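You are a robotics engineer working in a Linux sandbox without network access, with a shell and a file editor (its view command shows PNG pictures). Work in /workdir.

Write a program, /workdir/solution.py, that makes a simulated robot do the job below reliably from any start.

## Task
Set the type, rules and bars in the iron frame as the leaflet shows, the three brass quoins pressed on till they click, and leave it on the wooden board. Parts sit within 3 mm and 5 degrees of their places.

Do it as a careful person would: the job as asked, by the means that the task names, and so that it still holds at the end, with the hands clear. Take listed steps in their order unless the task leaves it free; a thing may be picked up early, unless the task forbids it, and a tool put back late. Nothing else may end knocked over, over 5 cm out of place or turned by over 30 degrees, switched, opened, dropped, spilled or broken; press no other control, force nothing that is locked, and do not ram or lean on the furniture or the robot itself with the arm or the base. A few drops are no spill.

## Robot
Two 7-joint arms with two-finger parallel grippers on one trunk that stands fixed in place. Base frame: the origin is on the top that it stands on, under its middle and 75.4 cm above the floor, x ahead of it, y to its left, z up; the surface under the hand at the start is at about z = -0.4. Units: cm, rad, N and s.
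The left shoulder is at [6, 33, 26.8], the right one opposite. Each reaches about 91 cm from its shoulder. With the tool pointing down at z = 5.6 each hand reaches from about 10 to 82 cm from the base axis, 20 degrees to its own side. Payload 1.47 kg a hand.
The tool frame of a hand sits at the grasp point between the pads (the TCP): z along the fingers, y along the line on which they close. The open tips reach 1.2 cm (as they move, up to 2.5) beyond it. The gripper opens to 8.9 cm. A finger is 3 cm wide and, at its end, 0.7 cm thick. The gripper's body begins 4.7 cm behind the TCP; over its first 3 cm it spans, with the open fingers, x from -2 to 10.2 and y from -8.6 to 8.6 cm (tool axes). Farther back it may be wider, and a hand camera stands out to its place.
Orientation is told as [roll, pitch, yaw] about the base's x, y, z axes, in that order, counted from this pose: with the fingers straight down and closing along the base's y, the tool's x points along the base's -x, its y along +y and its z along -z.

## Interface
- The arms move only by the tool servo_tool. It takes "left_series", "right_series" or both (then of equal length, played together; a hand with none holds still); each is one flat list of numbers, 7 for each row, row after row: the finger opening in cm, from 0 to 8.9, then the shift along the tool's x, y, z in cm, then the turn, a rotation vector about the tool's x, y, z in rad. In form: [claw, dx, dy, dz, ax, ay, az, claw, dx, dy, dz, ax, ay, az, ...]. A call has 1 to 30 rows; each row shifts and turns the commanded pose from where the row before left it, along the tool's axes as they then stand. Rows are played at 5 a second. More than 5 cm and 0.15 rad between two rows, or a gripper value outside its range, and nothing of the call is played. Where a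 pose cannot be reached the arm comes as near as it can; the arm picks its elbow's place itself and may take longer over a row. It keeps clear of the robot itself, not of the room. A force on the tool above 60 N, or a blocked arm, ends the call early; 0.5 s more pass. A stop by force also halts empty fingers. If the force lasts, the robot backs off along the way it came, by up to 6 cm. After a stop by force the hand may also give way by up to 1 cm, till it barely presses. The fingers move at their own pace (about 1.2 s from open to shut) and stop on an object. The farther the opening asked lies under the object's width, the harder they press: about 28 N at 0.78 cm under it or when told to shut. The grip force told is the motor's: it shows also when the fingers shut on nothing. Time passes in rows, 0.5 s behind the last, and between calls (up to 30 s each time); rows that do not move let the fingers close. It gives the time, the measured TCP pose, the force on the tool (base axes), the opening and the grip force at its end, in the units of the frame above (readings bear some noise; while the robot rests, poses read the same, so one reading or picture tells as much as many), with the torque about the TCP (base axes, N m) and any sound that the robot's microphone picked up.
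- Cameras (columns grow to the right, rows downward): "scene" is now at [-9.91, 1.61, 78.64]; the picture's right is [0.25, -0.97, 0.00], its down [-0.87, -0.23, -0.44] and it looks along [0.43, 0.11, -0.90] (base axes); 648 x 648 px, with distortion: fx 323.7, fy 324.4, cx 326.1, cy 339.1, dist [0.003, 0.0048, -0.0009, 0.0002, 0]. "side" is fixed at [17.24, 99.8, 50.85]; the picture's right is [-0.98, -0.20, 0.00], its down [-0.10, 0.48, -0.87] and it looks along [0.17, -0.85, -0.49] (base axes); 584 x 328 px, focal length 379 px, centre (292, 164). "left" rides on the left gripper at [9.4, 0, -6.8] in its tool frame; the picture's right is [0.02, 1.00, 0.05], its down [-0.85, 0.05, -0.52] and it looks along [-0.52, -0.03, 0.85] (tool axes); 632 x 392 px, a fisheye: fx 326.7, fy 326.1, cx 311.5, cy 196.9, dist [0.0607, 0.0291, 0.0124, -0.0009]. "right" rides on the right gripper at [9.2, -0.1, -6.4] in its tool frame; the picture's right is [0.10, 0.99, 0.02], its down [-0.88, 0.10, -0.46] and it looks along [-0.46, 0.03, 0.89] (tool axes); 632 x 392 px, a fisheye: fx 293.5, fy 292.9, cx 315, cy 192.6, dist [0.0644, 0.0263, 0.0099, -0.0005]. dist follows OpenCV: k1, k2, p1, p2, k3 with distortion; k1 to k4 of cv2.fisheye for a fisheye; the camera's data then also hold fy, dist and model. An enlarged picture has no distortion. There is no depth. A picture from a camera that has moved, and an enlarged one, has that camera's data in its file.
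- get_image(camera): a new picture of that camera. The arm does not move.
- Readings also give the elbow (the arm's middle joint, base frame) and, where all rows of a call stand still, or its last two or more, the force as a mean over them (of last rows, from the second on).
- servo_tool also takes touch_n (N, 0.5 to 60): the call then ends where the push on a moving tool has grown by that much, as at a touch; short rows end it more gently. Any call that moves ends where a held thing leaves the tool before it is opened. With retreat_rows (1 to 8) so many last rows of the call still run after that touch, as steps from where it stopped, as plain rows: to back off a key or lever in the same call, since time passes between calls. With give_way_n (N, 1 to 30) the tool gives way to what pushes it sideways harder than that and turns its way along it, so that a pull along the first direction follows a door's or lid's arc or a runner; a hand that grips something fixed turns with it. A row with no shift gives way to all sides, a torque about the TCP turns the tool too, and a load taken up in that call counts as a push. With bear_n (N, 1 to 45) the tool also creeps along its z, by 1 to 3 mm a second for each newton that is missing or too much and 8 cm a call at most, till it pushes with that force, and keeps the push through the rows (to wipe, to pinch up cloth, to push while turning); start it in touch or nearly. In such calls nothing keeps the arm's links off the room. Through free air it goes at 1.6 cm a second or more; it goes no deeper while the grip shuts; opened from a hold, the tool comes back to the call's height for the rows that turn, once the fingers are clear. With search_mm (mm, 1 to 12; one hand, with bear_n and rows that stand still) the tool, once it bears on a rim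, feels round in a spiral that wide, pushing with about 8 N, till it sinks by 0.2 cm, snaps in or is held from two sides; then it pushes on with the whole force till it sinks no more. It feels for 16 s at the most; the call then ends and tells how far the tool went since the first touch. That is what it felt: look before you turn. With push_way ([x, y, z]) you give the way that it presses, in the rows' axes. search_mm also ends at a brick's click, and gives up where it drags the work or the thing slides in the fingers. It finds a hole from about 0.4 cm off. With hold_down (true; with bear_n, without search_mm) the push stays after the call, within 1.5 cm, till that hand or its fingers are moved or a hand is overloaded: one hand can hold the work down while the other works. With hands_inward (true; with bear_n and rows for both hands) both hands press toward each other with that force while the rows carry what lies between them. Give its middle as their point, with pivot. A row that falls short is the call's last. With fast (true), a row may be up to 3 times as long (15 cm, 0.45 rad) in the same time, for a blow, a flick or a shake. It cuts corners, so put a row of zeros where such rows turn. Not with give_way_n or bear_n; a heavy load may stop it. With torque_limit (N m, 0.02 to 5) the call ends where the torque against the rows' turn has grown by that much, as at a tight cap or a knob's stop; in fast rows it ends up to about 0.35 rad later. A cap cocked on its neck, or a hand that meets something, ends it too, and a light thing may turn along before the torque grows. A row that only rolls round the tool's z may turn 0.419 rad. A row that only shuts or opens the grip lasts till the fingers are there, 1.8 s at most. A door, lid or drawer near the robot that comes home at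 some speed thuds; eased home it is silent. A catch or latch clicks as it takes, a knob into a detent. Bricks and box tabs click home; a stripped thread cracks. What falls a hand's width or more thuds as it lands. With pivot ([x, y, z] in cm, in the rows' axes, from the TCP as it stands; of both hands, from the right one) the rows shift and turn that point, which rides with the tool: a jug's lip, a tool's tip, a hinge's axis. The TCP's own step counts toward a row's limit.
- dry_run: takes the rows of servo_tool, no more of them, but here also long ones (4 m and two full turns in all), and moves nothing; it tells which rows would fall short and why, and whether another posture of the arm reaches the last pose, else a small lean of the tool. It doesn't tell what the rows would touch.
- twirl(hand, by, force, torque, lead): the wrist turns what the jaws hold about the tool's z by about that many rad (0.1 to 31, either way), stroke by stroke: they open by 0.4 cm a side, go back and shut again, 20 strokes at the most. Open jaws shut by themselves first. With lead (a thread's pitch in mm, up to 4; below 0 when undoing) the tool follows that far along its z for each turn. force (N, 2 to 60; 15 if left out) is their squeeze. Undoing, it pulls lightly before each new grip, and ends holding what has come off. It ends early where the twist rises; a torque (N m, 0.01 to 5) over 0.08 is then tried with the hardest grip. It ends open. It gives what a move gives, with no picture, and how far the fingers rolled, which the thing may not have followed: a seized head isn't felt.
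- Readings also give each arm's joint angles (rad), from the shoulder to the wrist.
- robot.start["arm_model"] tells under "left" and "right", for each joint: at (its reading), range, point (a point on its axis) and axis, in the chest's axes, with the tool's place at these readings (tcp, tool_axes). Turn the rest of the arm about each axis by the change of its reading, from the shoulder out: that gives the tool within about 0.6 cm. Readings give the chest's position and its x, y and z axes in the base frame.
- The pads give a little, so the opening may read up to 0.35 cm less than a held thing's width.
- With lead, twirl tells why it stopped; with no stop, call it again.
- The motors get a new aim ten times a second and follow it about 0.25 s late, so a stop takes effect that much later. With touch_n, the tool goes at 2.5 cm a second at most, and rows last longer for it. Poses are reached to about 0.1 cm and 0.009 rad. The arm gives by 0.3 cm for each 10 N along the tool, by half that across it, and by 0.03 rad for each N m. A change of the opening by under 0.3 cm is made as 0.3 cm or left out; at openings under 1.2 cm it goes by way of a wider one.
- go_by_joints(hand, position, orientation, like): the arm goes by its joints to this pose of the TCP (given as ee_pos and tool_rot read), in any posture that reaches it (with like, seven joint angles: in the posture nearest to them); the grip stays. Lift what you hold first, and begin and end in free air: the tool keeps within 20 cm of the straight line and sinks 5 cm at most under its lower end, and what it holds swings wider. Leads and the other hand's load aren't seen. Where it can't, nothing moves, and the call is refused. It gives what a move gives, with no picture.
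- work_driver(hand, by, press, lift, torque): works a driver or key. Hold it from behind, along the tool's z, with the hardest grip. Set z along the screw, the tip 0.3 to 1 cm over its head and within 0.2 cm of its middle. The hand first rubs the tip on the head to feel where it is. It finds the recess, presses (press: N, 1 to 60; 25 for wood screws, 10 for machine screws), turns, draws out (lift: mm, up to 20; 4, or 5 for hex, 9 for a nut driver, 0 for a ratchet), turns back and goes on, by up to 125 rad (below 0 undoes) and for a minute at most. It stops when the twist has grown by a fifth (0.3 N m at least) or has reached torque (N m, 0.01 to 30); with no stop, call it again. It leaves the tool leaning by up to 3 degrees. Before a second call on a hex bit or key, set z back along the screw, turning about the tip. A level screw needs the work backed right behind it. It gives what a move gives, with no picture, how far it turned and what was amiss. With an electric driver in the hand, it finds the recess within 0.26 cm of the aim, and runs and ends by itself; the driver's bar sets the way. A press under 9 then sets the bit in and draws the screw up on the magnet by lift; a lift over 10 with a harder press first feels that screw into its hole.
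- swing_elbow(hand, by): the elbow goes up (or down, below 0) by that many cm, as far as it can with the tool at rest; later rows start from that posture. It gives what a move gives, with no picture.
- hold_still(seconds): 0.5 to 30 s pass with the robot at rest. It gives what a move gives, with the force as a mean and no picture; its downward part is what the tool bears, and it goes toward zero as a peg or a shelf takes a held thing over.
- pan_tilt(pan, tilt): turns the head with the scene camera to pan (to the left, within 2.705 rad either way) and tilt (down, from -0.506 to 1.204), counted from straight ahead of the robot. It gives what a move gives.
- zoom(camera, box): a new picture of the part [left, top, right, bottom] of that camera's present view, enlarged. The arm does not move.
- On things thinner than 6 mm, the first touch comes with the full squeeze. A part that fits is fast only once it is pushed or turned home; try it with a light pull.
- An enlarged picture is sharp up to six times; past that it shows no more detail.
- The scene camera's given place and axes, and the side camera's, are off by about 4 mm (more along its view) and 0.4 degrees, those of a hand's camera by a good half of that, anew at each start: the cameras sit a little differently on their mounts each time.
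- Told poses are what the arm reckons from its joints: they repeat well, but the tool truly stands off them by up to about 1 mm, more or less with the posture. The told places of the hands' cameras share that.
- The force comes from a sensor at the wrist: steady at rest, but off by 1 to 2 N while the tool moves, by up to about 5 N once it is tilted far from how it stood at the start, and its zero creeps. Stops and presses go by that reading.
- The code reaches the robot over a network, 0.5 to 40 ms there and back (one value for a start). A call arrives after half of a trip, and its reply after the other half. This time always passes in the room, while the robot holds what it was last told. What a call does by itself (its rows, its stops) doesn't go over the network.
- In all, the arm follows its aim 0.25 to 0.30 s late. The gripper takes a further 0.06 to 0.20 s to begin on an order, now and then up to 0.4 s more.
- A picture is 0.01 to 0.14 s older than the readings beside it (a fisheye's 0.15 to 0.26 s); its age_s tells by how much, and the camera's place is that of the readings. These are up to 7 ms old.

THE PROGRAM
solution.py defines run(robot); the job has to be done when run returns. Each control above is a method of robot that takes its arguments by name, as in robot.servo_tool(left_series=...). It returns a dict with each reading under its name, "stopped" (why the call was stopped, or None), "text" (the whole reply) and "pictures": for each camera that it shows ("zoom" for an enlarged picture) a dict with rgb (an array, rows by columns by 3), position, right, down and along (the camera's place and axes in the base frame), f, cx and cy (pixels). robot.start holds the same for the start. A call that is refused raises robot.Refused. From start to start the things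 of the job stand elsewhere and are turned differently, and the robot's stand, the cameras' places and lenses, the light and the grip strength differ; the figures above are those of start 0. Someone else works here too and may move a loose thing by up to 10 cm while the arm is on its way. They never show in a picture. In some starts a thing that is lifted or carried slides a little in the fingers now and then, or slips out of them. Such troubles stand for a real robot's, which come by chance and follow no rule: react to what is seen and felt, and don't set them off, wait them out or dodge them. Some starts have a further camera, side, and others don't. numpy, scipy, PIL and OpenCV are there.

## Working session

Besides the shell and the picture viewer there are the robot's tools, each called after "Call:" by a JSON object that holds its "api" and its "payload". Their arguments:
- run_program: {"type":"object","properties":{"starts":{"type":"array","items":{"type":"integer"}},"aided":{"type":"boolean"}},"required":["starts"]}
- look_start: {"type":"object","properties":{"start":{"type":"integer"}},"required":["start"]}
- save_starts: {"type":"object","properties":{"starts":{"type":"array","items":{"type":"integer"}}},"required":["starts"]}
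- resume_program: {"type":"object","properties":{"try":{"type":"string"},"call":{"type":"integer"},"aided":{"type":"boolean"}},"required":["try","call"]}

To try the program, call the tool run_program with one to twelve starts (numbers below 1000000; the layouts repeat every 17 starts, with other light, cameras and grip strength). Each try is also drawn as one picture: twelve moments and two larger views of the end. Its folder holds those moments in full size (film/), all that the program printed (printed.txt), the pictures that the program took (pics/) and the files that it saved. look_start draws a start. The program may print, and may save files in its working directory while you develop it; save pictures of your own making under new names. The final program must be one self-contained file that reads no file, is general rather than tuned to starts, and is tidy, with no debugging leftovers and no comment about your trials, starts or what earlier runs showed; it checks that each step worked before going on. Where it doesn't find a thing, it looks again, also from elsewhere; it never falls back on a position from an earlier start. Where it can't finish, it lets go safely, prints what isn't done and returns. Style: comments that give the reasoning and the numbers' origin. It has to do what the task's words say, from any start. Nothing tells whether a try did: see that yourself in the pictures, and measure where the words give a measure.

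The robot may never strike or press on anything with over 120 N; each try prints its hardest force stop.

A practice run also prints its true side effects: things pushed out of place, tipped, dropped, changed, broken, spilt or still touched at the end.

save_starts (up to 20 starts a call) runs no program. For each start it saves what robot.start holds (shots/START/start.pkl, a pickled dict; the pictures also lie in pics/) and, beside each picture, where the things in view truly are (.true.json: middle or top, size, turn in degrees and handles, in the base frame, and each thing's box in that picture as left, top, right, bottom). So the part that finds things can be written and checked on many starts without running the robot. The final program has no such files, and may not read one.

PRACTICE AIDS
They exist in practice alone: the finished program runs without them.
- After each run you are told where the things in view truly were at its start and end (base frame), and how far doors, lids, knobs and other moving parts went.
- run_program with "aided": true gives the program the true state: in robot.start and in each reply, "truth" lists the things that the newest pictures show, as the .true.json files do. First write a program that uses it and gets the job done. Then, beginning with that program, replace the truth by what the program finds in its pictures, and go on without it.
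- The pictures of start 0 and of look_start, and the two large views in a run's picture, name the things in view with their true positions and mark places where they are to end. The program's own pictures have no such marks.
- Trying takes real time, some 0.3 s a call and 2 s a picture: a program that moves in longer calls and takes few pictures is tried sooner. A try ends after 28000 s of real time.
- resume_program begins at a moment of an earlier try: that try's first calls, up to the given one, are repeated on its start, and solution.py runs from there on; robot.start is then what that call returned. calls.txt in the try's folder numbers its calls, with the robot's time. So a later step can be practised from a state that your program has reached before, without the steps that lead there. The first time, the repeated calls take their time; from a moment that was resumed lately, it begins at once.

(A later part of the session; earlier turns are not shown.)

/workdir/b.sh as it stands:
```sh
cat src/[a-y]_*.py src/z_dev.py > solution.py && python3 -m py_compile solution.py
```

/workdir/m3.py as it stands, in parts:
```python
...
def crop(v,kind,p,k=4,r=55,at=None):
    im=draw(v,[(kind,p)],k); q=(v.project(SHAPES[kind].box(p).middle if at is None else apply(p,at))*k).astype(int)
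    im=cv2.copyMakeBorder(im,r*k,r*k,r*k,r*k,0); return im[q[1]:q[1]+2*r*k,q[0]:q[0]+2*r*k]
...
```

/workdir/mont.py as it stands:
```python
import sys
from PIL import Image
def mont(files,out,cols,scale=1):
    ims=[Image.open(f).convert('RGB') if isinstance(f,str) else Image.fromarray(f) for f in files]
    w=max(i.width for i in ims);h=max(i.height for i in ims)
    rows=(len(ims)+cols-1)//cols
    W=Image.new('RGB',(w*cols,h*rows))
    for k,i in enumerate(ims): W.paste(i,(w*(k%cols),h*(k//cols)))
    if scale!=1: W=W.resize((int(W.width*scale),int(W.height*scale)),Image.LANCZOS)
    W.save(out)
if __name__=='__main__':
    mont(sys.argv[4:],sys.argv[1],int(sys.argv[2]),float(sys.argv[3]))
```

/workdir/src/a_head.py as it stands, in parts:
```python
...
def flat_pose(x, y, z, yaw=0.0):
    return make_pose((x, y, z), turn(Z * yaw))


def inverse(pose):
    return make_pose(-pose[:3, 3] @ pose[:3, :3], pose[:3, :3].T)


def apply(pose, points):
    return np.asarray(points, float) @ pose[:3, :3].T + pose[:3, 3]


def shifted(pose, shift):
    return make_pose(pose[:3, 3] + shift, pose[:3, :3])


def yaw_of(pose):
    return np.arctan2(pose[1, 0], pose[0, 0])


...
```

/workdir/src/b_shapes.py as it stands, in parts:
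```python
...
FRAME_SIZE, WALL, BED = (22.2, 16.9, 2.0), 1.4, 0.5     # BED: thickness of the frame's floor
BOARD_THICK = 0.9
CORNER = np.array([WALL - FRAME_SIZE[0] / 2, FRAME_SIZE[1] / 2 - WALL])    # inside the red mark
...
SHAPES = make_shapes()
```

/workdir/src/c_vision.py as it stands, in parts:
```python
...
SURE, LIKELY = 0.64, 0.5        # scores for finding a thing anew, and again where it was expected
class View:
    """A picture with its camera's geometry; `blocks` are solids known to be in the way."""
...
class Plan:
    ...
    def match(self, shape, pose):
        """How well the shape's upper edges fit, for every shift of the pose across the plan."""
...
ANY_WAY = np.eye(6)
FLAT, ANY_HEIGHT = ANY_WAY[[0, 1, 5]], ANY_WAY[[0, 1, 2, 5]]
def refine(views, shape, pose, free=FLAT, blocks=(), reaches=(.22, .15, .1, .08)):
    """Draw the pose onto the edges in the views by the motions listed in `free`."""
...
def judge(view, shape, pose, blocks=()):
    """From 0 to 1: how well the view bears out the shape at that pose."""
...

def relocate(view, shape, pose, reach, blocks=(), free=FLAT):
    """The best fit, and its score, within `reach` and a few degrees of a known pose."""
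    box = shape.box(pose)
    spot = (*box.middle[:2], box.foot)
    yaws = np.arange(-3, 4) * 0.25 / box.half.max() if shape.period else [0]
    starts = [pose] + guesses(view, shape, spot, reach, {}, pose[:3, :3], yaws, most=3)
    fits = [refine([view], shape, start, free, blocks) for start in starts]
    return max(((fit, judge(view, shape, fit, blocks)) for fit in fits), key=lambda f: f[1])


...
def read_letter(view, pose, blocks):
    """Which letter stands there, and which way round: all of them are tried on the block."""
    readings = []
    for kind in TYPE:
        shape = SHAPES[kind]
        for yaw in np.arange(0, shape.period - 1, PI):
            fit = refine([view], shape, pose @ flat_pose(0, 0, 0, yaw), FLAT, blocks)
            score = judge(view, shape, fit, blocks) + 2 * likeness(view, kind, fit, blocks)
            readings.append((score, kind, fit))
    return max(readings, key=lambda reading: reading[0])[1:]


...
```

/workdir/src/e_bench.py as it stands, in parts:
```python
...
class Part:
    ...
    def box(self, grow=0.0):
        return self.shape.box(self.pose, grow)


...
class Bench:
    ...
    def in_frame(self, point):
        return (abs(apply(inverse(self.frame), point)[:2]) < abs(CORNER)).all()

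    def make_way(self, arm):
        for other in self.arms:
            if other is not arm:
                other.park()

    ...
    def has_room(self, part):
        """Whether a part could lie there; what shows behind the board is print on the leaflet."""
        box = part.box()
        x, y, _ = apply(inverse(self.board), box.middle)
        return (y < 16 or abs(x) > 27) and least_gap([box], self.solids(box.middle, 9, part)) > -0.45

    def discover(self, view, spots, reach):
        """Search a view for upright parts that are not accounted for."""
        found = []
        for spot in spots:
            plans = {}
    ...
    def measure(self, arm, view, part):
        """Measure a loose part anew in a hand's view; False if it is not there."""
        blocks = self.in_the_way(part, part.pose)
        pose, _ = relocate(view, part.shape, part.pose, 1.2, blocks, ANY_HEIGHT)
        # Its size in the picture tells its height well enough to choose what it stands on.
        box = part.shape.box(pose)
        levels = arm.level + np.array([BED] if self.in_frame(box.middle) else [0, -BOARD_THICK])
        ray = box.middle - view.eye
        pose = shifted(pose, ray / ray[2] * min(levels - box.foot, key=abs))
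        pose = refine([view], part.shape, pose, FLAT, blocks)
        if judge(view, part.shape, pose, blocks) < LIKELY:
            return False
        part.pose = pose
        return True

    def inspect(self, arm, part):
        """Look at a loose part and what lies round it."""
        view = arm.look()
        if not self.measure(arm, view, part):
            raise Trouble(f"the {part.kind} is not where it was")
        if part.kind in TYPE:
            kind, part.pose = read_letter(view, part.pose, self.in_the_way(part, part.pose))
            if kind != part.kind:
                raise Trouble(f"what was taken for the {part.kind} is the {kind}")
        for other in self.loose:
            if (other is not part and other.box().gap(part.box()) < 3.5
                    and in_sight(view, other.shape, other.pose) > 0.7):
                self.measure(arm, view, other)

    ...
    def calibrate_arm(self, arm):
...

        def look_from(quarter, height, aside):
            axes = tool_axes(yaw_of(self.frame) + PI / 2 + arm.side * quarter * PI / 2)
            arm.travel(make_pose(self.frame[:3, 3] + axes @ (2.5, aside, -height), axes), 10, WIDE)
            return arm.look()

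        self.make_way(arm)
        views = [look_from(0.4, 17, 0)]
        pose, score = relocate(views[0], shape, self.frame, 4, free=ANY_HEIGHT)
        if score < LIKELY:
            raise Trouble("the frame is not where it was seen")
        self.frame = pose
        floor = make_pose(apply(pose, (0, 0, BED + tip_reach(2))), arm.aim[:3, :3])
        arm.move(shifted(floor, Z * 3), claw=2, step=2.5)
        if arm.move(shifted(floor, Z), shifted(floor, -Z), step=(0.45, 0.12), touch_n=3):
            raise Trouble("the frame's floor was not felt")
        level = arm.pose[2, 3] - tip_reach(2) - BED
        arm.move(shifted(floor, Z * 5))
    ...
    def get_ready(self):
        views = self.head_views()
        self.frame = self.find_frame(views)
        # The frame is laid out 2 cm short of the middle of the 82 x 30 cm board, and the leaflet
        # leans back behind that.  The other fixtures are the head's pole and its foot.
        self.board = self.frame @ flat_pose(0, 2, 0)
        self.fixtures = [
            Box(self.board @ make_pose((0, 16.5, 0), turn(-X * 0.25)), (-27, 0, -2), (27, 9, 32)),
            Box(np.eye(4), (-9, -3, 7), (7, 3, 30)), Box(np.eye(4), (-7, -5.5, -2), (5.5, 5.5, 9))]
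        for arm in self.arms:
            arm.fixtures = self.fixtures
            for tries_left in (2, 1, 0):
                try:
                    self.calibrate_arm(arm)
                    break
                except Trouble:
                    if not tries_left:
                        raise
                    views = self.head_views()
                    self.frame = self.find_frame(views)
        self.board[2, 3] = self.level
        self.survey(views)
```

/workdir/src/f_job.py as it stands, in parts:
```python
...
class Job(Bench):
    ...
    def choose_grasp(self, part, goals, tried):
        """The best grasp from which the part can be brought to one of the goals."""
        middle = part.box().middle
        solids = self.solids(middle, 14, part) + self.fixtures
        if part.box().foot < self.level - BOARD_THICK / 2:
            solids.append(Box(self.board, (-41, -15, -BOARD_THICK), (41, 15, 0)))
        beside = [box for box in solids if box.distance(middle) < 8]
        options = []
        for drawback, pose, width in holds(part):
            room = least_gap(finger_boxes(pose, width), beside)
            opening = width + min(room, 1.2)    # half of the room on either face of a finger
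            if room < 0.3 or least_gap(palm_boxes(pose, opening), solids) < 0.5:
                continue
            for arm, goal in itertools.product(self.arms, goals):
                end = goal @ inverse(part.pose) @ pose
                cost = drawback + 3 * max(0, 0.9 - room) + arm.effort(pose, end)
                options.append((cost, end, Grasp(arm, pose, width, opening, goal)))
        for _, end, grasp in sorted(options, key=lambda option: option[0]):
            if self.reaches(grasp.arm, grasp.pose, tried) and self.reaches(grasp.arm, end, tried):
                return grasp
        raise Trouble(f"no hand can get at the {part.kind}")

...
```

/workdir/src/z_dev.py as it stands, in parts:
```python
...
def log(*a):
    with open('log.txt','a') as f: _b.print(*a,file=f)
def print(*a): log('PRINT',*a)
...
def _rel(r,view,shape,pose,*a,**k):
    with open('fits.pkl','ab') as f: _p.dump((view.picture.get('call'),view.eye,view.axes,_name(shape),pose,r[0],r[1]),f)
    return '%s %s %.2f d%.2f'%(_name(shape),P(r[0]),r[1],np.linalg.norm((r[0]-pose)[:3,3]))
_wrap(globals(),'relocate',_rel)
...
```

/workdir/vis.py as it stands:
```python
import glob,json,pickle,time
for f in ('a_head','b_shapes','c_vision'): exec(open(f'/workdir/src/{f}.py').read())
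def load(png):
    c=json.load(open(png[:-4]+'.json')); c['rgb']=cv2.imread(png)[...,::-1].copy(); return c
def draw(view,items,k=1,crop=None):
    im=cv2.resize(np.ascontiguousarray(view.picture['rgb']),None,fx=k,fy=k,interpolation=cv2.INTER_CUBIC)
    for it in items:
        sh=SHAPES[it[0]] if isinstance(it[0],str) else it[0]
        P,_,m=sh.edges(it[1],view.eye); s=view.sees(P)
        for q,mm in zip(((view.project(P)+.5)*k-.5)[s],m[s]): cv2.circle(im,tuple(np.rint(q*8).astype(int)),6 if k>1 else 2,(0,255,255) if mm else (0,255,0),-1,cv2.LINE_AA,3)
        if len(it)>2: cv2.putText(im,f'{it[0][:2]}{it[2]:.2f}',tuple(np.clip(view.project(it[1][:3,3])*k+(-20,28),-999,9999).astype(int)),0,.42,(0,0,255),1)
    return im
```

```bash
cd /workdir && cut -c1-150 runs/008_start7/log.txt | head -24; ls runs/008_start7/pics | grep png | tr '\n' ' '; wc -l solution.py src/*
```

```text
#1 dry_run  ['every row is in reach']
#2 4.0 L [37.69, 37.74, 25.94] [0, 0, 98] F [0.0, 0.1, 0.1] w 8.9 0.1 J [0.7, -0.7, -1.1]  
#3 dry_run  ['every row is in reach']
#4 8.0 R [37.67, -37.79, 26.0] [0, 0, -99] F [-0.2, 0.2, -0.3] w 8.9 0.1 J [0.2, -0.3, -1.4]  
#5 pan_tilt {'pan': 0.0, 'tilt': 1.15} 
#6 get_image {'camera': 'scene'} 
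#7 zoom {'camera': 'scene'} 
#8 zoom {'camera': 'scene'} 
#9 zoom {'camera': 'scene'} 
#10 dry_run  ['every row is in reach']
#11 22.7 R [30.51, -53.7, 25.91] [0, 0, -130] F [0.0, 0.3, -0.1] w 8.9 0.0 J [-0.1, -0.5, -1.3]  
#12 26.1 L [25.58, 3.36, 17.47] [0, 0, 35] F [-0.2, 0.0, 0.2] w 8.9 0.1 J [1.4, -0.4, -1.4]  
#13 get_image {'camera': 'left'} 
    relocate frame (27.97 4.22 0.40 y-91.5 t0) 0.44 d0.67 0.1s
#14 dry_run  ['every row is in reach']
#15 29.6 L [37.61, 37.79, 26.01] [0, 0, 99] F [-0.3, 0.0, 0.0] w 8.9 0.2 J [0.7, -0.7, -1.1]  
#16 dry_run  ['every row is in reach']
#17 31.8 R [37.64, -37.74, 25.9] [0, 0, -98] F [0.0, 0.0, -0.1] w 8.9 0.1 J [0.2, -0.3, -1.4]  
#18 pan_tilt {'pan': 0.0, 'tilt': 1.15} 
#19 get_image {'camera': 'scene'} 
#20 zoom {'camera': 'scene'} 
#21 zoom {'camera': 'scene'} 
#22 zoom {'camera': 'scene'} 
#23 dry_run  ['every row is in reach']
000_left.png 000_right.png 000_scene.png 000_side.png 007_scene.png 008_zoom.png 009_zoom.png 010_zoom.png 016_left.png 023_scene.png 024_zoom.png 025_zoom.png 026_zoom.png 032_left.png 039_scene.png 040_zoom.png 041_zoom.png 042_zoom.png 048_left.png   1365 solution.py
   104 src/a_head.py
   157 src/b_shapes.py
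   310 src/c_vision.py
   203 src/d_arm.py
   266 src/e_bench.py
   273 src/f_job.py
    52 src/z_dev.py
  2730 total
```

```bash
cd /workdir && cat > fv.py <<'E'
"""fv.py RUN call[,call..] [k] [cols]: draw the fits of those picture calls"""
from vis import *
import sys,re,os
from mont import mont
def picmap(run):
    calls=[int(m.group(1)) for l in open(run+'/log.txt') for m in [re.match(r'#(\d+) (get_image|zoom) \{',l)] if m]
    files=[f for f in sorted(glob.glob(run+'/pics/*.png'),key=lambda f:int(os.path.basename(f).split('_')[0])) if '/000_' not in f]
    return dict(zip(calls[::-1],files[::-1]))
def fits(run):
    o=[]
    with open(run+'/fits.pkl','rb') as f:
        try:
            while 1: o.append(pickle.load(f))
        except EOFError: pass
    return o
def getview(run,c):
    v=View(load(picmap(run)[c])); F=[f for f in fits(run) if f[0]==c]
    if F: v.eye,v.axes=F[0][1:3]
    return v,F
def rundir(r): return glob.glob(f'/workdir/runs/{r}*')[0] if '_' not in r else '/workdir/runs/'+r.replace('_','_start')
if __name__=='__main__':
    run=rundir(sys.argv[1]); k=float(sys.argv[3]) if len(sys.argv)>3 else 1; ims=[]
    for c in map(int,sys.argv[2].split(',')):
        v,F=getview(run,abs(c)); ims.append(draw(v,[(f[3],f[5],f[6]) for f in F if c>0],k))
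    mont(ims,'v/a.png',min(len(ims),int(sys.argv[4]) if len(sys.argv)>4 else 2))
E
python3 fv.py 008 13 2
```

```text
(no output)
```

View /workdir/v/a.png

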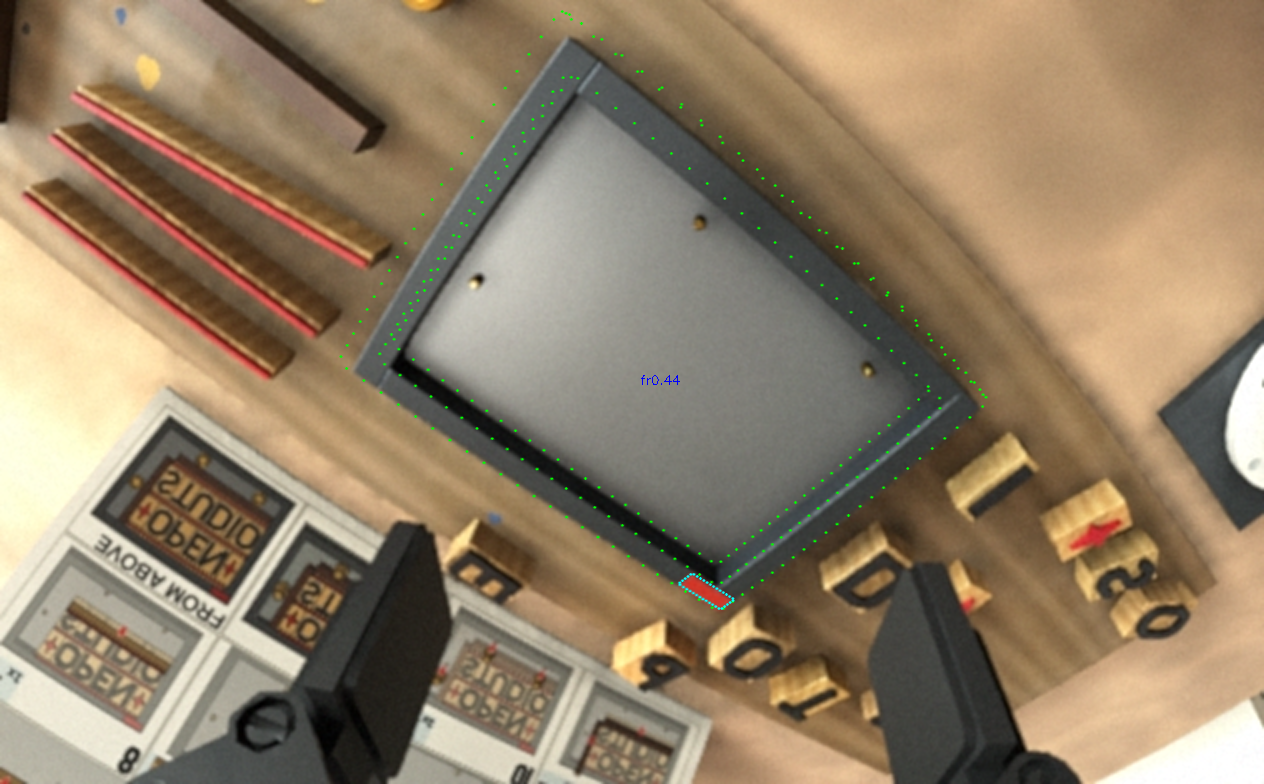

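```bash
cd /workdir && cat runs/008_start7/pics/016_left.json; echo; cat runs/008_start7/pics/000_left.json; echo; grep relocate runs/008_start7/log.txt; cat > /tmp/a.py <<'E'
import sys; sys.path.insert(0,'/workdir')
from fv import *
v,F=getview(rundir('008'),13)
sh=SHAPES['frame']
for z in (.5,.2,0,-.3,-.6,-.9,-1.2):
    p,s=relocate(v,sh,flat_pose(28.5,4.7,z,np.radians(-91)),4,free=ANY_HEIGHT); print(z,p[:3,3].round(2),np.degrees(yaw_of(p)).round(1),round(s,2))
p=refine([v],sh,p,ANY_WAY,reaches=(.5,.4,.3,.2,.1,.1));print(p.round(3),judge(v,sh,p))
E
python3 /tmp/a.py
```

```text
{"position": [18.17, -2.05, 24.28], "right": [-0.6076, 0.7914, -0.0681], "down": [0.6629, 0.5524, 0.5055], "along": [0.4376, 0.262, -0.8601], "f": 310.6, "cx": 323.1, "cy": 203.5, "fy": 310.0, "dist": [0.0803, 0.0274, 0.0101, 0.0004], "model": "fisheye", "age_s": 0.211}
{"position": [34.52, 30.37, 29.76], "right": [-0.0451, 0.9968, -0.0669], "down": [0.8591, 0.0728, 0.5065], "along": [0.5098, -0.0347, -0.8596], "f": 310.6, "cx": 323.1, "cy": 203.5, "fy": 310.0, "dist": [0.0803, 0.0274, 0.0101, 0.0004], "model": "fisheye", "age_s": 0.199}
    relocate frame (27.97 4.22 0.40 y-91.5 t0) 0.44 d0.67 0.1s
    relocate frame (27.83 4.08 0.54 y-91.5 t0) 0.42 d0.74 0.1s
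    relocate frame (27.83 4.10 0.54 y-91.5 t0) 0.45 d0.74 0.1s
0.5 [28.48  4.77 -0.05] -91.3 0.59
0.2 [28.49  4.76 -0.15] -91.3 0.66
0 [28.49  4.76 -0.17] -91.4 0.67
-0.3 [28.51  4.74 -0.28] -91.4 0.73
-0.6 [28.51  4.74 -0.3 ] -91.4 0.72
-0.9 [28.75  4.9  -0.56] -91.4 0.56
-1.2 [29.11  5.26 -1.  ] -91.4 0.43
[[-2.8000e-02  1.0000e+00 -4.0000e-03  2.8552e+01]
 [-1.0000e+00 -2.8000e-02  1.0000e-03  4.9160e+00]
 [ 1.0000e-03  4.0000e-03  1.0000e+00 -3.4900e-01]
 [ 0.0000e+00  0.0000e+00  0.0000e+00  1.0000e+00]] 0.6552825761835863
```

```bash
cd /workdir && cat > ed.py <<'E'
import glob
def sub(f,a,b):
    f=glob.glob(f'/workdir/src/{f}_*.py')[0]
    s=open(f).read(); assert s.count(a)==1,(f,a,s.count(a)); open(f,'w').write(s.replace(a,b))
def span(f,a,b,new):
    """replace from a up to (not including) b"""
    f=glob.glob(f'/workdir/src/{f}_*.py')[0]
    s=open(f).read(); assert s.count(a)==1,(f,a,s.count(a)); i=s.index(a); j=s.index(b,i) if b else len(s)
    open(f,'w').write(s[:i]+new+s[j:])
E
python3 - <<'E'
from ed import *
sub('e','''        pose, score = relocate(views[0], shape, self.frame, 4, free=ANY_HEIGHT)
''','''        pose, score = best(relocate(views[0], shape, shifted(self.frame, Z * rise), 3, (), ANY_HEIGHT)
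                           for rise in np.linspace(-1.8, 1.8, 13))
''')
span('e','''        pose, _ = relocate(view, part.shape, part.pose, 1.2''','''    def inspect''','''        box = part.box()
        pose, score = best(relocate(view, part.shape, shifted(part.pose, Z * rise), 1.3, blocks)
                           for rise in arm.level + self.floors(box.middle) - box.foot)
        if score > LIKELY:
            part.pose = pose
        return score > LIKELY

''')
sub('e','''    def make_way(self, arm):''','''    def floors(self, point):
        """The heights over the board at which a thing there may stand."""
        if self.in_frame(point):
            return np.array([BED])
        well_on = (abs(apply(inverse(self.board), point)[:2]) < BOARD_HALF - 2).all()
        return np.array([0] if well_on else [0, -BOARD_THICK])

    def make_way(self, arm):''')
sub('b','BOARD_THICK = 0.9','BOARD_HALF, BOARD_THICK = np.array([41, 15]), 0.9')
sub('f','(-41, -15, -BOARD_THICK), (41, 15, 0)','(*-BOARD_HALF, -BOARD_THICK), (*BOARD_HALF, 0)')
sub('c','''    return max(((fit, judge(view, shape, fit, blocks)) for fit in fits), key=lambda f: f[1])''','''    return best((fit, judge(view, shape, fit, blocks)) for fit in fits)''')
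sub('c','''def relocate(''','''def best(fits):
    """Of (thing, score) pairs, the one with the highest score."""
    return max(fits, key=lambda fit: fit[1], default=(None, 0.0))


def relocate(''')
sub('c','''            readings.append((score, kind, fit))
    return max(readings, key=lambda reading: reading[0])[1:]''','''            readings.append(((kind, fit), score))
    return best(readings)[0]''')
sub('e','''            for tries_left in (2, 1, 0):''','''            for tries_left in (2, 1, 0):''')
sub('z',"    return '%s %s %.2f d%.2f'","    if a[0]==3: return\n    return '%s %s %.2f d%.2f'")
E
sh b.sh
```

```text
(no output)
```

Call:
{"api": "run_program", "payload": {"starts": [7]}}

```text
start 7: the program ran to its end; ended at 831 s after 569 calls; force stops 0; side effects: none; picture: runs/009_start7/film.png
truly, at the start (base frame, cm): iron frame middle [28.5, 4.7, 1.2], turned -91.0 degrees; wooden board top [30.5, 4.7, -0.7], turned -91.0 degrees; wooden rule middle [39.5, -17.9, 1.4], turned 89.0 degrees; star ornament middle [29.1, 26.0, 1.4], turned 97.0 degrees; wood letter n middle [37.6, 32.4, 1.4], turned -178.0 degrees; wood letter e middle [43.5, 4.5, 1.4], turned 173.0 degrees; wood letter p middle [43.7, 16.1, 1.4], turned 80.0 degrees; wood letter o middle [39.0, 19.7, 1.4], turned 95.0 degrees; star ornament middle [20.6, 27.4, 1.4], turned 76.0 degrees; wooden rule middle [35.7, -16.7, 1.4], turned 89.0 degrees; wood letter o middle [21.2, 38.8, 1.4], turned 33.0 degrees; wood letter i middle [22.4, 20.4, 1.4], turned -91.0 degrees; wood letter d middle [30.3, 20.2, 1.4], turned -91.0 degrees; wood letter u middle [39.4, 39.4, 1.4], turned -178.0 degrees; wood letter t middle [39.9, 25.8, 1.4], turned -98.0 degrees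; wood letter s middle [21.0, 32.3, 1.4], turned -117.0 degrees
truly, at the end (base frame, cm): iron frame middle [28.5, 4.1, 1.2], turned -91.0 degrees; wooden board top [30.5, 4.7, -0.7], turned -91.0 degrees; wooden rule middle [25.2, 5.8, 1.9], turned 89.0 degrees; star ornament middle [32.8, 12.7, 1.9], turned 89.0 degrees; wood letter n middle [32.8, 10.0, 1.9], turned 89.0 degrees; wood letter e middle [32.7, 7.1, 1.9], turned -91.0 degrees; wood letter p middle [32.7, 4.4, 1.9], turned -91.0 degrees; wood letter o middle [32.7, 1.4, 1.9], turned 89.0 degrees; star ornament middle [32.7, -1.2, 1.9], turned 89.0 degrees; wooden rule middle [30.2, 5.8, 1.9], turned 89.0 degrees; wood letter o middle [27.8, 12.2, 1.9], turned -91.0 degrees; wood letter i middle [27.8, 9.9, 1.9], turned -91.0 degrees; wood letter d middle [27.7, 7.7, 1.9], turned -91.0 degrees; wood letter u middle [27.7, 4.6, 1.9], turned -91.0 degrees; wood letter t middle [27.7, 1.7, 1.9], turned -91.0 degrees; wood letter s middle [27.6, -0.9, 1.9], turned -91.0 degrees
```

```bash
cd /workdir; grep -E "=====|PRINT|GAPS|carry|real" runs/009_start7/log.txt | cut -c1-100 | sed 's/ \+/ /g' | tr '\n' ';' | sed 's/=====/\n/g'; echo; awk '/===== quoin/{n++} n==1' runs/009_start7/log.txt | cut -c1-330; python3 fv.py 009 -567 2
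```

```text
 rule; carry slid [-0.06 -0.13 1.33] 0.3 0.1s; GAPS rule [0.1 1.61] 0.4; GAPS rule [ 0.22 -0.02] 0.1; GAPS rule [0.1 0.01] 0.0;
 star; carry slid [0.07 0. 0.06] 0.2 0.1s; GAPS star [0.49 1.73] -0.3; GAPS star [0.47 0.05] 0.0; GAPS star [-0.03 0.02] -0.2;
 N; carry slid [ 0.26 -0. -0.13] 1.4 0.1s; GAPS N [1.62 0.19] -0.3; GAPS N [-0.05 0.19] 0.1;
 E; carry slid [0.04 0. 0.03] 1.3 0.1s; GAPS E [0. 1.73] 0.5; GAPS E [-0. -0.] -0.2;
 P; carry slid [ 0.19 -0. -0.05] 1.1 0.1s; GAPS P [1.57 0.17] -0.5; GAPS P [-0.03 0.15] 0.1;
 O;PRINT what was taken for the O is the U;
 O; carry slid [-0.01 0. 0.03] 0.1 0.1s; GAPS O [0.02 1.61] 0.3; GAPS O [ 0.05 -0. ] -1.0;
 star; carry slid [-0.13 0. 0.03] 1.0 0.1s; GAPS star [1.75 0.01] -0.2; GAPS star [-0. 0.03] 0.2;
 rule; carry slid [-0.08 -0. -0. ] 2.3 0.1s; GAPS rule [-0.02 1.8 ] -0.1; GAPS rule [-0.02 0. ] 0.1;
 O; carry slid [-0.23 0. 0.09] 0.8 0.1s; GAPS O [1.59 0.17] -0.1; GAPS O [-0.04 0.14] -0.9;
 I; carry slid [-0.43 -0. 0.39] 2.5 0.1s; GAPS I [1.67 0.39] -0.1; GAPS I [-0.02 0.34] -0.4; GAPS I [-0.02 0.01] 0.5;
 D; carry slid [-0.01 0. 0.03] 0.1 0.1s; GAPS D [0.13 1.61] 0.5; GAPS D [ 0.08 -0. ] 0.4;
 U; carry slid [0. 0. 0.] 0.0 0.1s; GAPS U [0.18 1.65] -0.7; GAPS U [0.12 0.01] -0.7;
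 T;PRINT what was taken for the T is the E;
 T; carry slid [-0.07 -0.12 0.11] 0.3 0.1s; GAPS T [0.44 1.55] 0.1; GAPS T [ 0.44 -0.02] 0.1; GAPS T [0.05 0.1 ] 0.1;
 S; carry slid [0. 0. 0.] 0.0 0.1s; GAPS S [0.53 1.58] 0.5; GAPS S [ 0.53 -0.01] 0.1; GAPS S [-0.03 0.04] 0.5;
 rule; carry slid [-0.03 -0. 0.28] 1.4 0.1s; GAPS rule [-0.03 1.59] -0.5; GAPS rule [-0.05 -0.23] 0.3;
 long bar; carry slid [ 0.72 -0.03 0.02] 0.8 0.1s; GAPS long bar [0. 0.85] 0.2; GAPS long bar [-0.03 -1.2 ] 0.6;
 short bar; carry slid [-0.02 0. 0.06] 0.2 0.1s; GAPS short bar [ 0.12 -0.1 ] 0.4;
 quoin; carry slid [0.01 0. 0.1 ] 2.2 0.1s;
 quoin; carry slid [-0.14 0. 0.03] 4.2 0.1s;
 quoin; carry slid [0.12 0. 0.04] 4.0 0.1s;real 1521 cpu 98;
===== quoin
#504 dry_run  ['every row is in reach']
#505 dry_run  ['every row is in reach']
    choose_grasp right h180 tilt0 w1.4 o2.56 (21.15 -11.75 0.29 y0.0 t0) 0.1s
#506 720.5 R [21.22, -11.78, 10.73] [0, 0, 180] F [0.1, -0.2, 0.3] w 2.56 0.1 J [0.8, 0.1, 0.9]  
#507 get_image {'camera': 'right'} 
    relocate quoin (21.27 -11.53 0.29 y0.0 t0) 0.77 d0.25 0.0s
    choose_grasp right h180 tilt0 w1.4 o2.56 (21.27 -11.53 0.29 y0.0 t0) 0.1s
#508 721.8 R [21.34, -11.56, 7.71] [0, 0, -180] F [-0.1, -0.3, 0.8] w 2.56 0.0 J [0.8, 0.2, 0.9]  
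#509 get_image {'camera': 'right'} 
    relocate quoin (21.28 -11.57 0.29 y0.0 t0) 0.82 d0.04 0.0s
    choose_grasp right h180 tilt0 w1.4 o2.56 (21.28 -11.57 0.29 y0.0 t0) 0.1s
#510 724.0 R [21.28, -11.55, 4.81] [0, 0, -180] F [-0.1, 0.0, 0.7] w 2.56 0.1 J [0.8, 0.2, 0.9] {'touch_n': 3.5} 
#511 725.3 R [21.28, -11.56, 4.79] [0, 0, -180] F [-0.1, -0.1, 0.8] w 1.41 21.1 J [0.8, 0.2, 0.9]  
#512 728.7 R [22.68, 11.28, 8.7] [0, 0, -151] F [0.1, -0.2, -0.3] w 1.41 20.9 J [1.0, 0.3, 0.8]  
#513 get_image {'camera': 'right'} 
    relocate quoin (22.67 11.29 4.18 y28.9 t2) 0.66 d0.10 0.0s
    relocate frame (28.66 4.76 0.29 y-90.8 t0) 0.68 d0.09 0.1s
    carry slid [0.01 0.   0.1 ] 2.2 0.1s
#514 730.4 R [22.72, 11.26, 6.47] [0, 0, -151] F [-0.1, -0.4, -0.1] w 1.41 20.1 J [1.0, 0.3, 0.8] {'touch_n': 3.5} 
    QUOIN seat z [22.7  11.28  5.31]
#515 get_image {'camera': 'right'} 
#516 732.6 R [22.75, 11.35, 5.41] [0, 0, -151] F [0.3, -0.3, 2.4] w 1.41 21.1 J [1.0, 0.2, 0.8] {'touch_n': 3.5} 
#517 749.7 R [22.74, 11.43, 5.24] [0, 0, -152] F [1.7, -5.4, 10.0] w 1.41 20.3 J [1.0, 0.3, 0.8] {'bear_n': 40, 'search_mm': 3} ['the right tool went since the first touch: [-0.02, 0.04, -0.19]']
{'stopped': None, 'clock': 749.7, 'the right tool went since the first touch': [-0.02, 0.04, -0.19], 'pictures': {}}
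#518 751.1 R [22.72, 11.39, 5.24] [0, 0, -152] F [0.1, -0.5, 0.6] w 1.98 0.1 J [1.0, 0.3, 0.8]  
#519 752.9 R [22.48, 11.47, 8.84] [0, 0, -152] F [0.1, -0.4, 0.4] w 1.98 0.2 J [0.9, 0.3, 0.8]  
#520 get_image {'camera': 'right'} 
    relocate frame (28.61 4.78 0.29 y-91.3 t0) 0.67 d0.06 0.1s
    relocate quoin (22.64 11.37 0.79 y29.2 t0) 0.66 d0.11 0.0s
```

View /workdir/runs/009_start7/film.png

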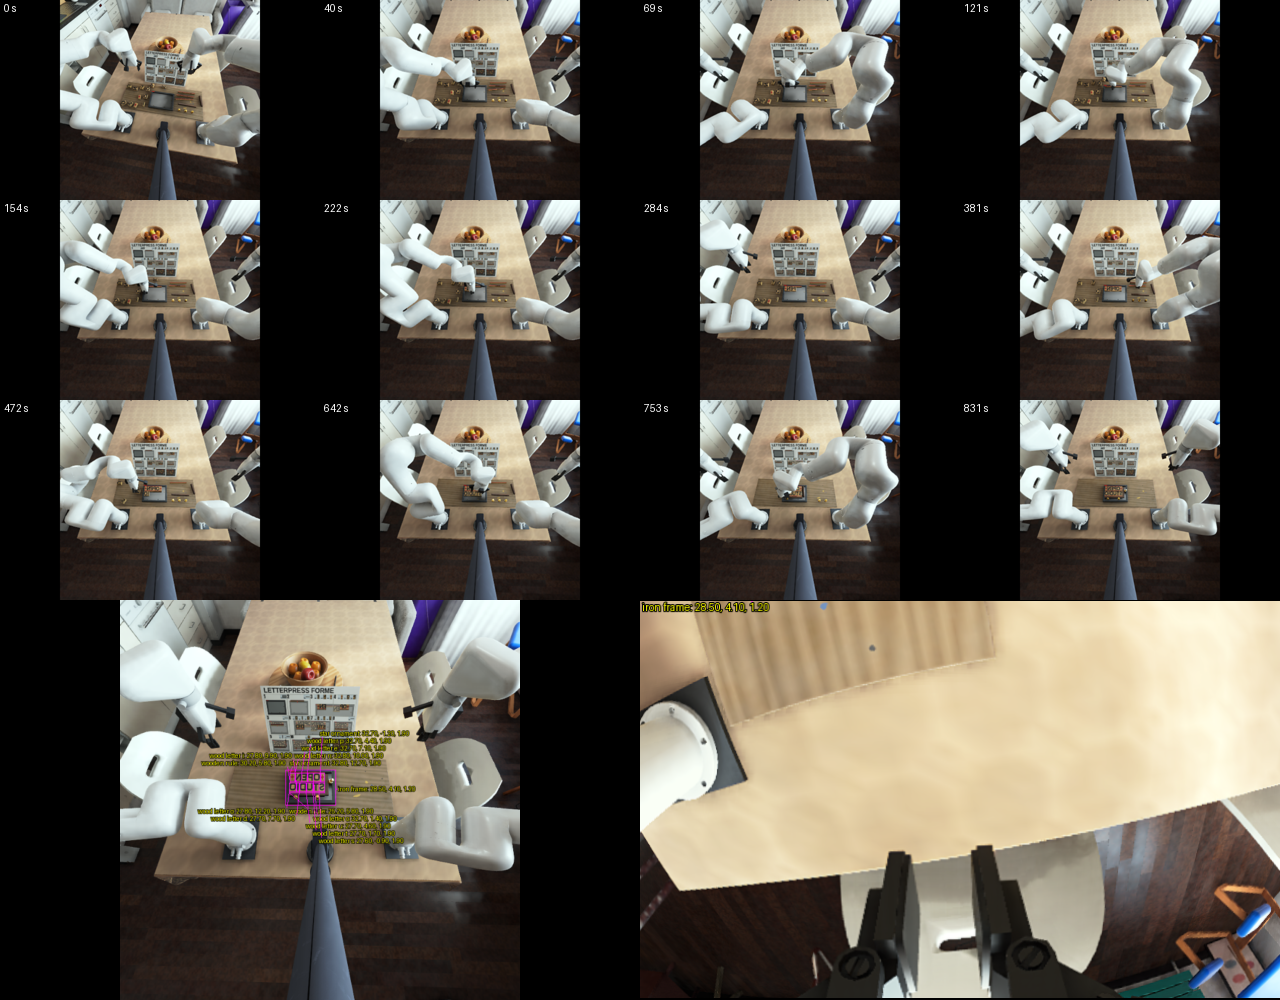

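```bash
cd /workdir && grep -B4 -E "carry|PRINT" runs/009_start7/log.txt | grep -E "get_image|relocate [^f]|PRINT" | sed 's/get_image.*//; s/relocate//; s/(.*)//; s/ [0-9.]*s$//' | tr -d '\n' | sed 's/ \+/ /g'; echo; grep -E "search_mm|QUOIN" runs/009_start7/log.txt | cut -c1-260; python3 -c "
from PIL import Image
im=Image.open('v/a.png'); print(im.size); im.crop((250,250,900,800)).save('v/b.png')"
```

```text
#49 rule 0.68 d1.34#78 star 0.86 d0.09#105 N 0.59 d0.29#127 E 0.59 d0.05#150 P 0.70 d0.20#168 O 0.59 d0.03PRINT what was taken for the O is the U#195 O 0.73 d0.03#224 star 0.72 d0.13#248 rule 0.70 d0.08#277 O 0.66 d0.25#299 I 0.50 d0.58#326 D 0.59 d0.03#348 U 0.43 d0.42#366 T 0.72 d0.05PRINT what was taken for the T is the E#393 T 0.77 d0.18#425 S 0.45 d0.01#454 rule 0.56 d0.29#476 long bar 0.82 d0.72#497 short bar 0.91 d0.06#513 quoin 0.66 d0.10#530 quoin 0.70 d0.14#553 quoin 0.73 d0.12
    QUOIN seat z [22.7  11.28  5.31]
#517 749.7 R [22.74, 11.43, 5.24] [0, 0, -152] F [1.7, -5.4, 10.0] w 1.41 20.3 J [1.0, 0.3, 0.8] {'bear_n': 40, 'search_mm': 3} ['the right tool went since the first touch: [-0.02, 0.04, -0.19]']
    QUOIN seat z [22.57  1.76  5.25]
#534 784.7 R [22.73, 1.13, 5.07] [0, -1, -152] F [2.0, 7.0, 5.4] w 1.41 19.3 J [0.9, 0.3, 0.6] {'bear_n': 40, 'search_mm': 3} ['the right tool went since the first touch: [0.07, -0.7, -0.22]']
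    QUOIN seat z [30.12 -4.6   5.25]
#557 820.4 R [30.05, -4.44, 6.11] [0, 0, -60] F [-1.3, -2.3, 8.7] w 1.41 19.5 J [2.4, -1.6, -0.5] {'bear_n': 40, 'search_mm': 3} ['the right tool went since the first touch: [-0.11, 0.13, -0.31]']
(1296, 1296)
```

View /workdir/v/b.png

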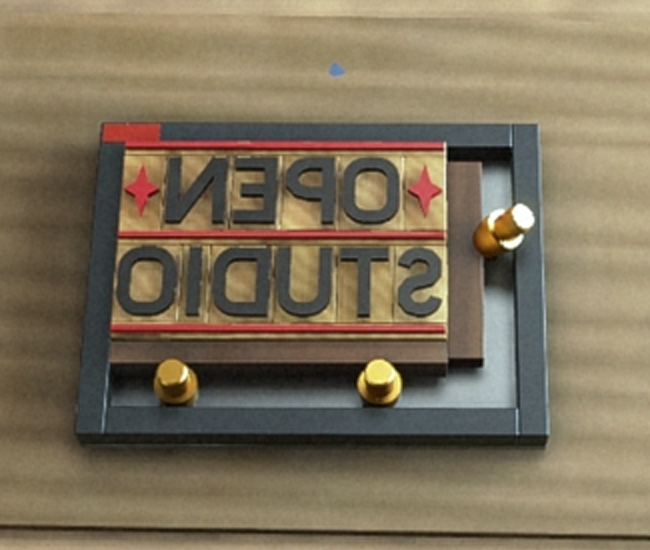

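```bash
cd /workdir && cat > /tmp/a.py <<'E'
import sys; sys.path.insert(0,'/workdir')
from fv import *
run=rundir(sys.argv[1]); ims=[]
for c in map(int,sys.argv[2].split(',')):
    v,F=getview(run,abs(c)); ims.append(draw(v,[(f[3],f[5],f[6]) for f in F if f[3]!='frame' and c>0],1.5)[130:,290:680])
mont(ims,'v/a.png',4)
E
cp /tmp/a.py fc.py; python3 fc.py 009 49,105,168,299,348,366,476,553
```

```text
(no output)
```

View /workdir/v/a.png

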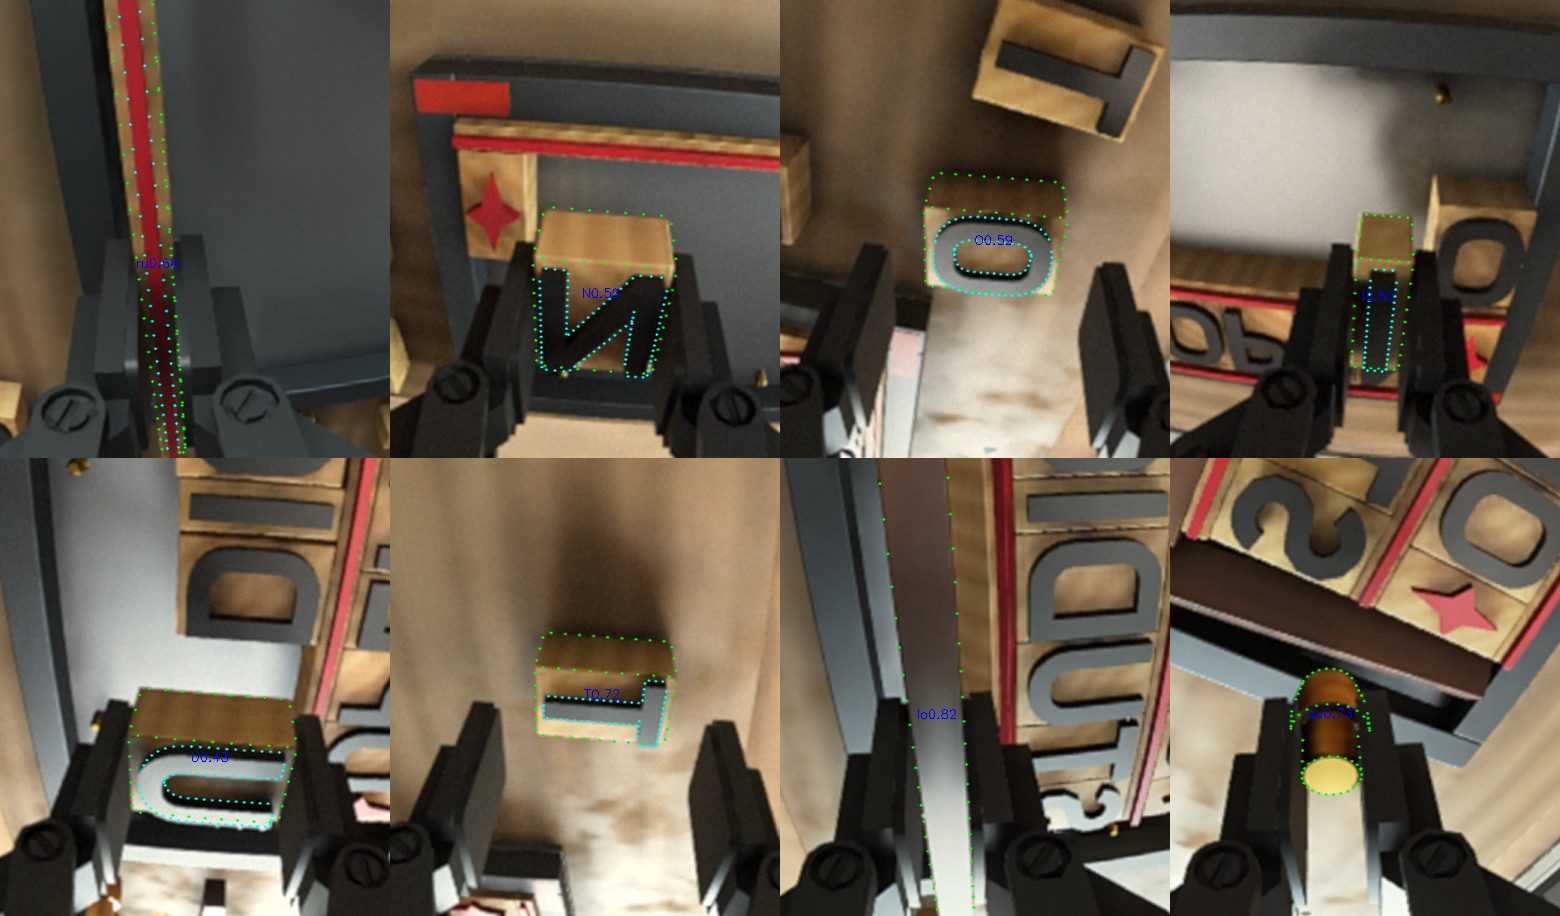

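```bash
cd /workdir && grep -E "^#(533|556|554) " runs/009_start7/log.txt | cut -c1-150; sed -n '512,520p' runs/009_start7/calls.txt | cut -c1-120; cat > solution.py <<'E'
import numpy as np
def run(robot):
    def go(rows,**k):
        r=robot.servo_tool(right_series=[float(v) for row in rows for v in row+[0,0,0]],**k)
        ex=[l[:70] for l in r['text'].split('\n') if not l.startswith(('left','right','chest','head','clock'))]
        print(r['clock'],r['right_ee_pos'],r['right_wrist_force'],r['right_grip_width'],k,ex,{a:b for a,b in r.items() if 'sound' in a or 'micro' in a or 'hear' in a}); return r
    c=.56
    go([[c,0,0,.15]]*9,touch_n=3.5)
    for n in (10,20,30,45):
        r=go([[c,0,0,0]]*6,bear_n=n)
        if 'click' in r['text']: print(r['text'][-300:],[k for k in r]); break
    go([[c,0,0,-.1]]*6,touch_n=3)
    go([[c,0,0,0]]*3)
    go([[2,0,0,0]]); go([[2,0,0,-1]]*3+[[0,0,0,0]])
    go([[0,0,0,.15]]*20,touch_n=3)
    for n in (20,45): go([[0,0,0,0]]*6,bear_n=n)
E
```

```text
#533 767.6 R [22.63, 1.79, 5.31] [0, 0, -151] F [0.1, -0.4, 0.5] w 1.41 20.1 J [0.9, 0.3, 0.6] {'touch_n': 3.5} ["stopped in row 8 (right hand): the f
#554 802.1 R [30.1, -4.59, 6.43] [0, 0, -61] F [0.1, -0.1, 0.8] w 1.41 19.8 J [2.4, -1.6, -0.4] {'touch_n': 3.5} ["stopped in row 5 (right hand): the 
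#556 803.2 R [30.11, -4.58, 6.43] [0, 0, -61] F [0.1, -0.1, 1.2] w 1.41 19.5 J [2.4, -1.6, -0.4] {'touch_n': 3.5} ["stopped in row 3 (right hand): the
512 728.7 s servo_tool
513 728.7 s get_image
514 730.4 s servo_tool
515 730.4 s get_image
516 732.6 s servo_tool
517 749.7 s servo_tool
518 751.1 s servo_tool
519 752.9 s servo_tool
520 752.9 s get_image
```

Call:
{"api": "resume_program", "payload": {"try": "009_start7", "call": 514}}

```text
start 7: the program ran to its end; ended at 750 s after 12 calls; force stops 0; side effects: forme long bar is still touched; forme quoin is still touched; picture: runs/010_start7/film.png
truly, at the start (base frame, cm): iron frame middle [28.5, 4.7, 1.2], turned -91.0 degrees; wooden board top [30.5, 4.7, -0.7], turned -91.0 degrees; wooden rule middle [39.5, -17.9, 1.4], turned 89.0 degrees; star ornament middle [29.1, 26.0, 1.4], turned 97.0 degrees; wood letter n middle [37.6, 32.4, 1.4], turned -178.0 degrees; wood letter e middle [43.5, 4.5, 1.4], turned 173.0 degrees; wood letter p middle [43.7, 16.1, 1.4], turned 80.0 degrees; wood letter o middle [39.0, 19.7, 1.4], turned 95.0 degrees; star ornament middle [20.6, 27.4, 1.4], turned 76.0 degrees; wooden rule middle [35.7, -16.7, 1.4], turned 89.0 degrees; wood letter o middle [21.2, 38.8, 1.4], turned 33.0 degrees; wood letter i middle [22.4, 20.4, 1.4], turned -91.0 degrees; wood letter d middle [30.3, 20.2, 1.4], turned -91.0 degrees; wood letter u middle [39.4, 39.4, 1.4], turned -178.0 degrees; wood letter t middle [39.9, 25.8, 1.4], turned -98.0 degrees; wood letter s middle [21.0, 32.3, 1.4], turned -117.0 degrees
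truly, at the end (base frame, cm): iron frame middle [28.6, 5.1, 1.2], turned -92.0 degrees; wooden board top [30.5, 4.7, -0.7], turned -91.0 degrees; wooden rule middle [25.3, 6.8, 1.9], turned 88.0 degrees; star ornament middle [33.1, 13.6, 1.9], turned 88.0 degrees; wood letter n middle [33.0, 10.9, 1.9], turned 88.0 degrees; wood letter e middle [32.9, 8.0, 1.9], turned -92.0 degrees; wood letter p middle [32.8, 5.3, 1.9], turned -92.0 degrees; wood letter o middle [32.7, 2.3, 1.9], turned 88.0 degrees; star ornament middle [32.6, -0.4, 1.9], turned 88.0 degrees; wooden rule middle [30.3, 6.7, 1.9], turned 88.0 degrees; wood letter o middle [28.0, 13.2, 1.9], turned -92.0 degrees; wood letter i middle [28.0, 10.9, 1.9], turned -92.0 degrees; wood letter d middle [27.9, 8.6, 1.9], turned -92.0 degrees; wood letter u middle [27.8, 5.6, 1.9], turned -92.0 degrees; wood letter t middle [27.7, 2.7, 1.9], turned -92.0 degrees; wood letter s middle [27.6, 0.0, 1.9], turned -92.0 degrees
732.7 [22.72, 11.34, 5.43] [0.3, -0.3, 1.1] 1.41 {'touch_n': 3.5} ['stopped in row 9 (right hand): the force on the tool changed by as muc'] {}
734.5 [22.76, 11.43, 5.41] [-1.1, -2.7, 8.8] 1.41 {'bear_n': 10} [] {}
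736.2 [22.81, 11.48, 5.06] [-1.9, -6.3, 20.1] 1.41 {'bear_n': 20} [] {}
738.0 [22.82, 11.51, 5.04] [-3.5, -10.8, 29.2] 1.41 {'bear_n': 30} [] {}
739.8 [22.95, 11.87, 5.05] [-5.3, -13.9, 44.8] 1.41 {'bear_n': 45} [] {}
740.5 [22.96, 11.87, 5.09] [-0.1, -1.7, 3.8] 1.41 {'touch_n': 3} ['stopped in row 1 (right hand): the force on the tool changed by as muc'] {}
741.7 [22.96, 11.86, 5.08] [0.5, -1.0, 4.9] 1.41 {} [] {}
743.5 [22.94, 11.85, 5.08] [-0.4, -0.6, 0.7] 1.98 {} [] {}
745.3 [22.64, 11.39, 5.69] [-0.9, 2.2, 0.4] 1.41 {} [] {}
746.6 [22.64, 11.48, 5.67] [-0.5, 1.6, 0.4] 1.34 {'touch_n': 3} ['stopped in row 4 (right hand): the force on the tool changed by as muc'] {}
748.3 [22.76, 11.66, 5.14] [-3.3, -0.9, 16.9] 1.34 {'bear_n': 20} [] {}
750.1 [22.78, 11.75, 5.02] [-6.8, -14.2, 44.9] 1.34 {'bear_n': 45} [] {}
```

```bash
cd /workdir && cat runs/010_start7/calls.txt | tail -12; cat > solution.py <<'E'
import numpy as np
def run(robot):
    def go(rows,**k):
        r=robot.servo_tool(right_series=[float(v) for row in rows for v in row+[0,0,0]],**k)
        ex=[l[:70] for l in r['text'].split('\n') if not l.startswith(('left_','right_','chest','head ','clock'))]
        print(r['clock'],r['right_ee_pos'],r['right_tool_rot'][:2],r['right_wrist_force'],r['right_grip_width'],k,ex); return r
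    c=.56
    go([[c,0,0,.15]]*9,touch_n=3.5)
    go([[2,0,0,0]]); go([[2,0,0,-1]]*2);go([[0,0,0,0]])
    go([[0,0,0,.15]]*20,touch_n=3)
    for n in (10,20,30,40,50):
        r=go([[0,0,0,.15]]*2)
        if 'click' in r['text']: print(r['text'][-200:],[k for k in r if k[:4] not in ('left','righ')])
    go([[0,0,0,-1]]*3)
E
```

```text
515 732.7 s servo_tool
516 734.5 s servo_tool
517 736.2 s servo_tool
518 738.0 s servo_tool
519 739.8 s servo_tool
520 740.5 s servo_tool
521 741.7 s servo_tool
522 743.5 s servo_tool
523 745.3 s servo_tool
524 746.6 s servo_tool
525 748.3 s servo_tool
526 750.1 s servo_tool
```

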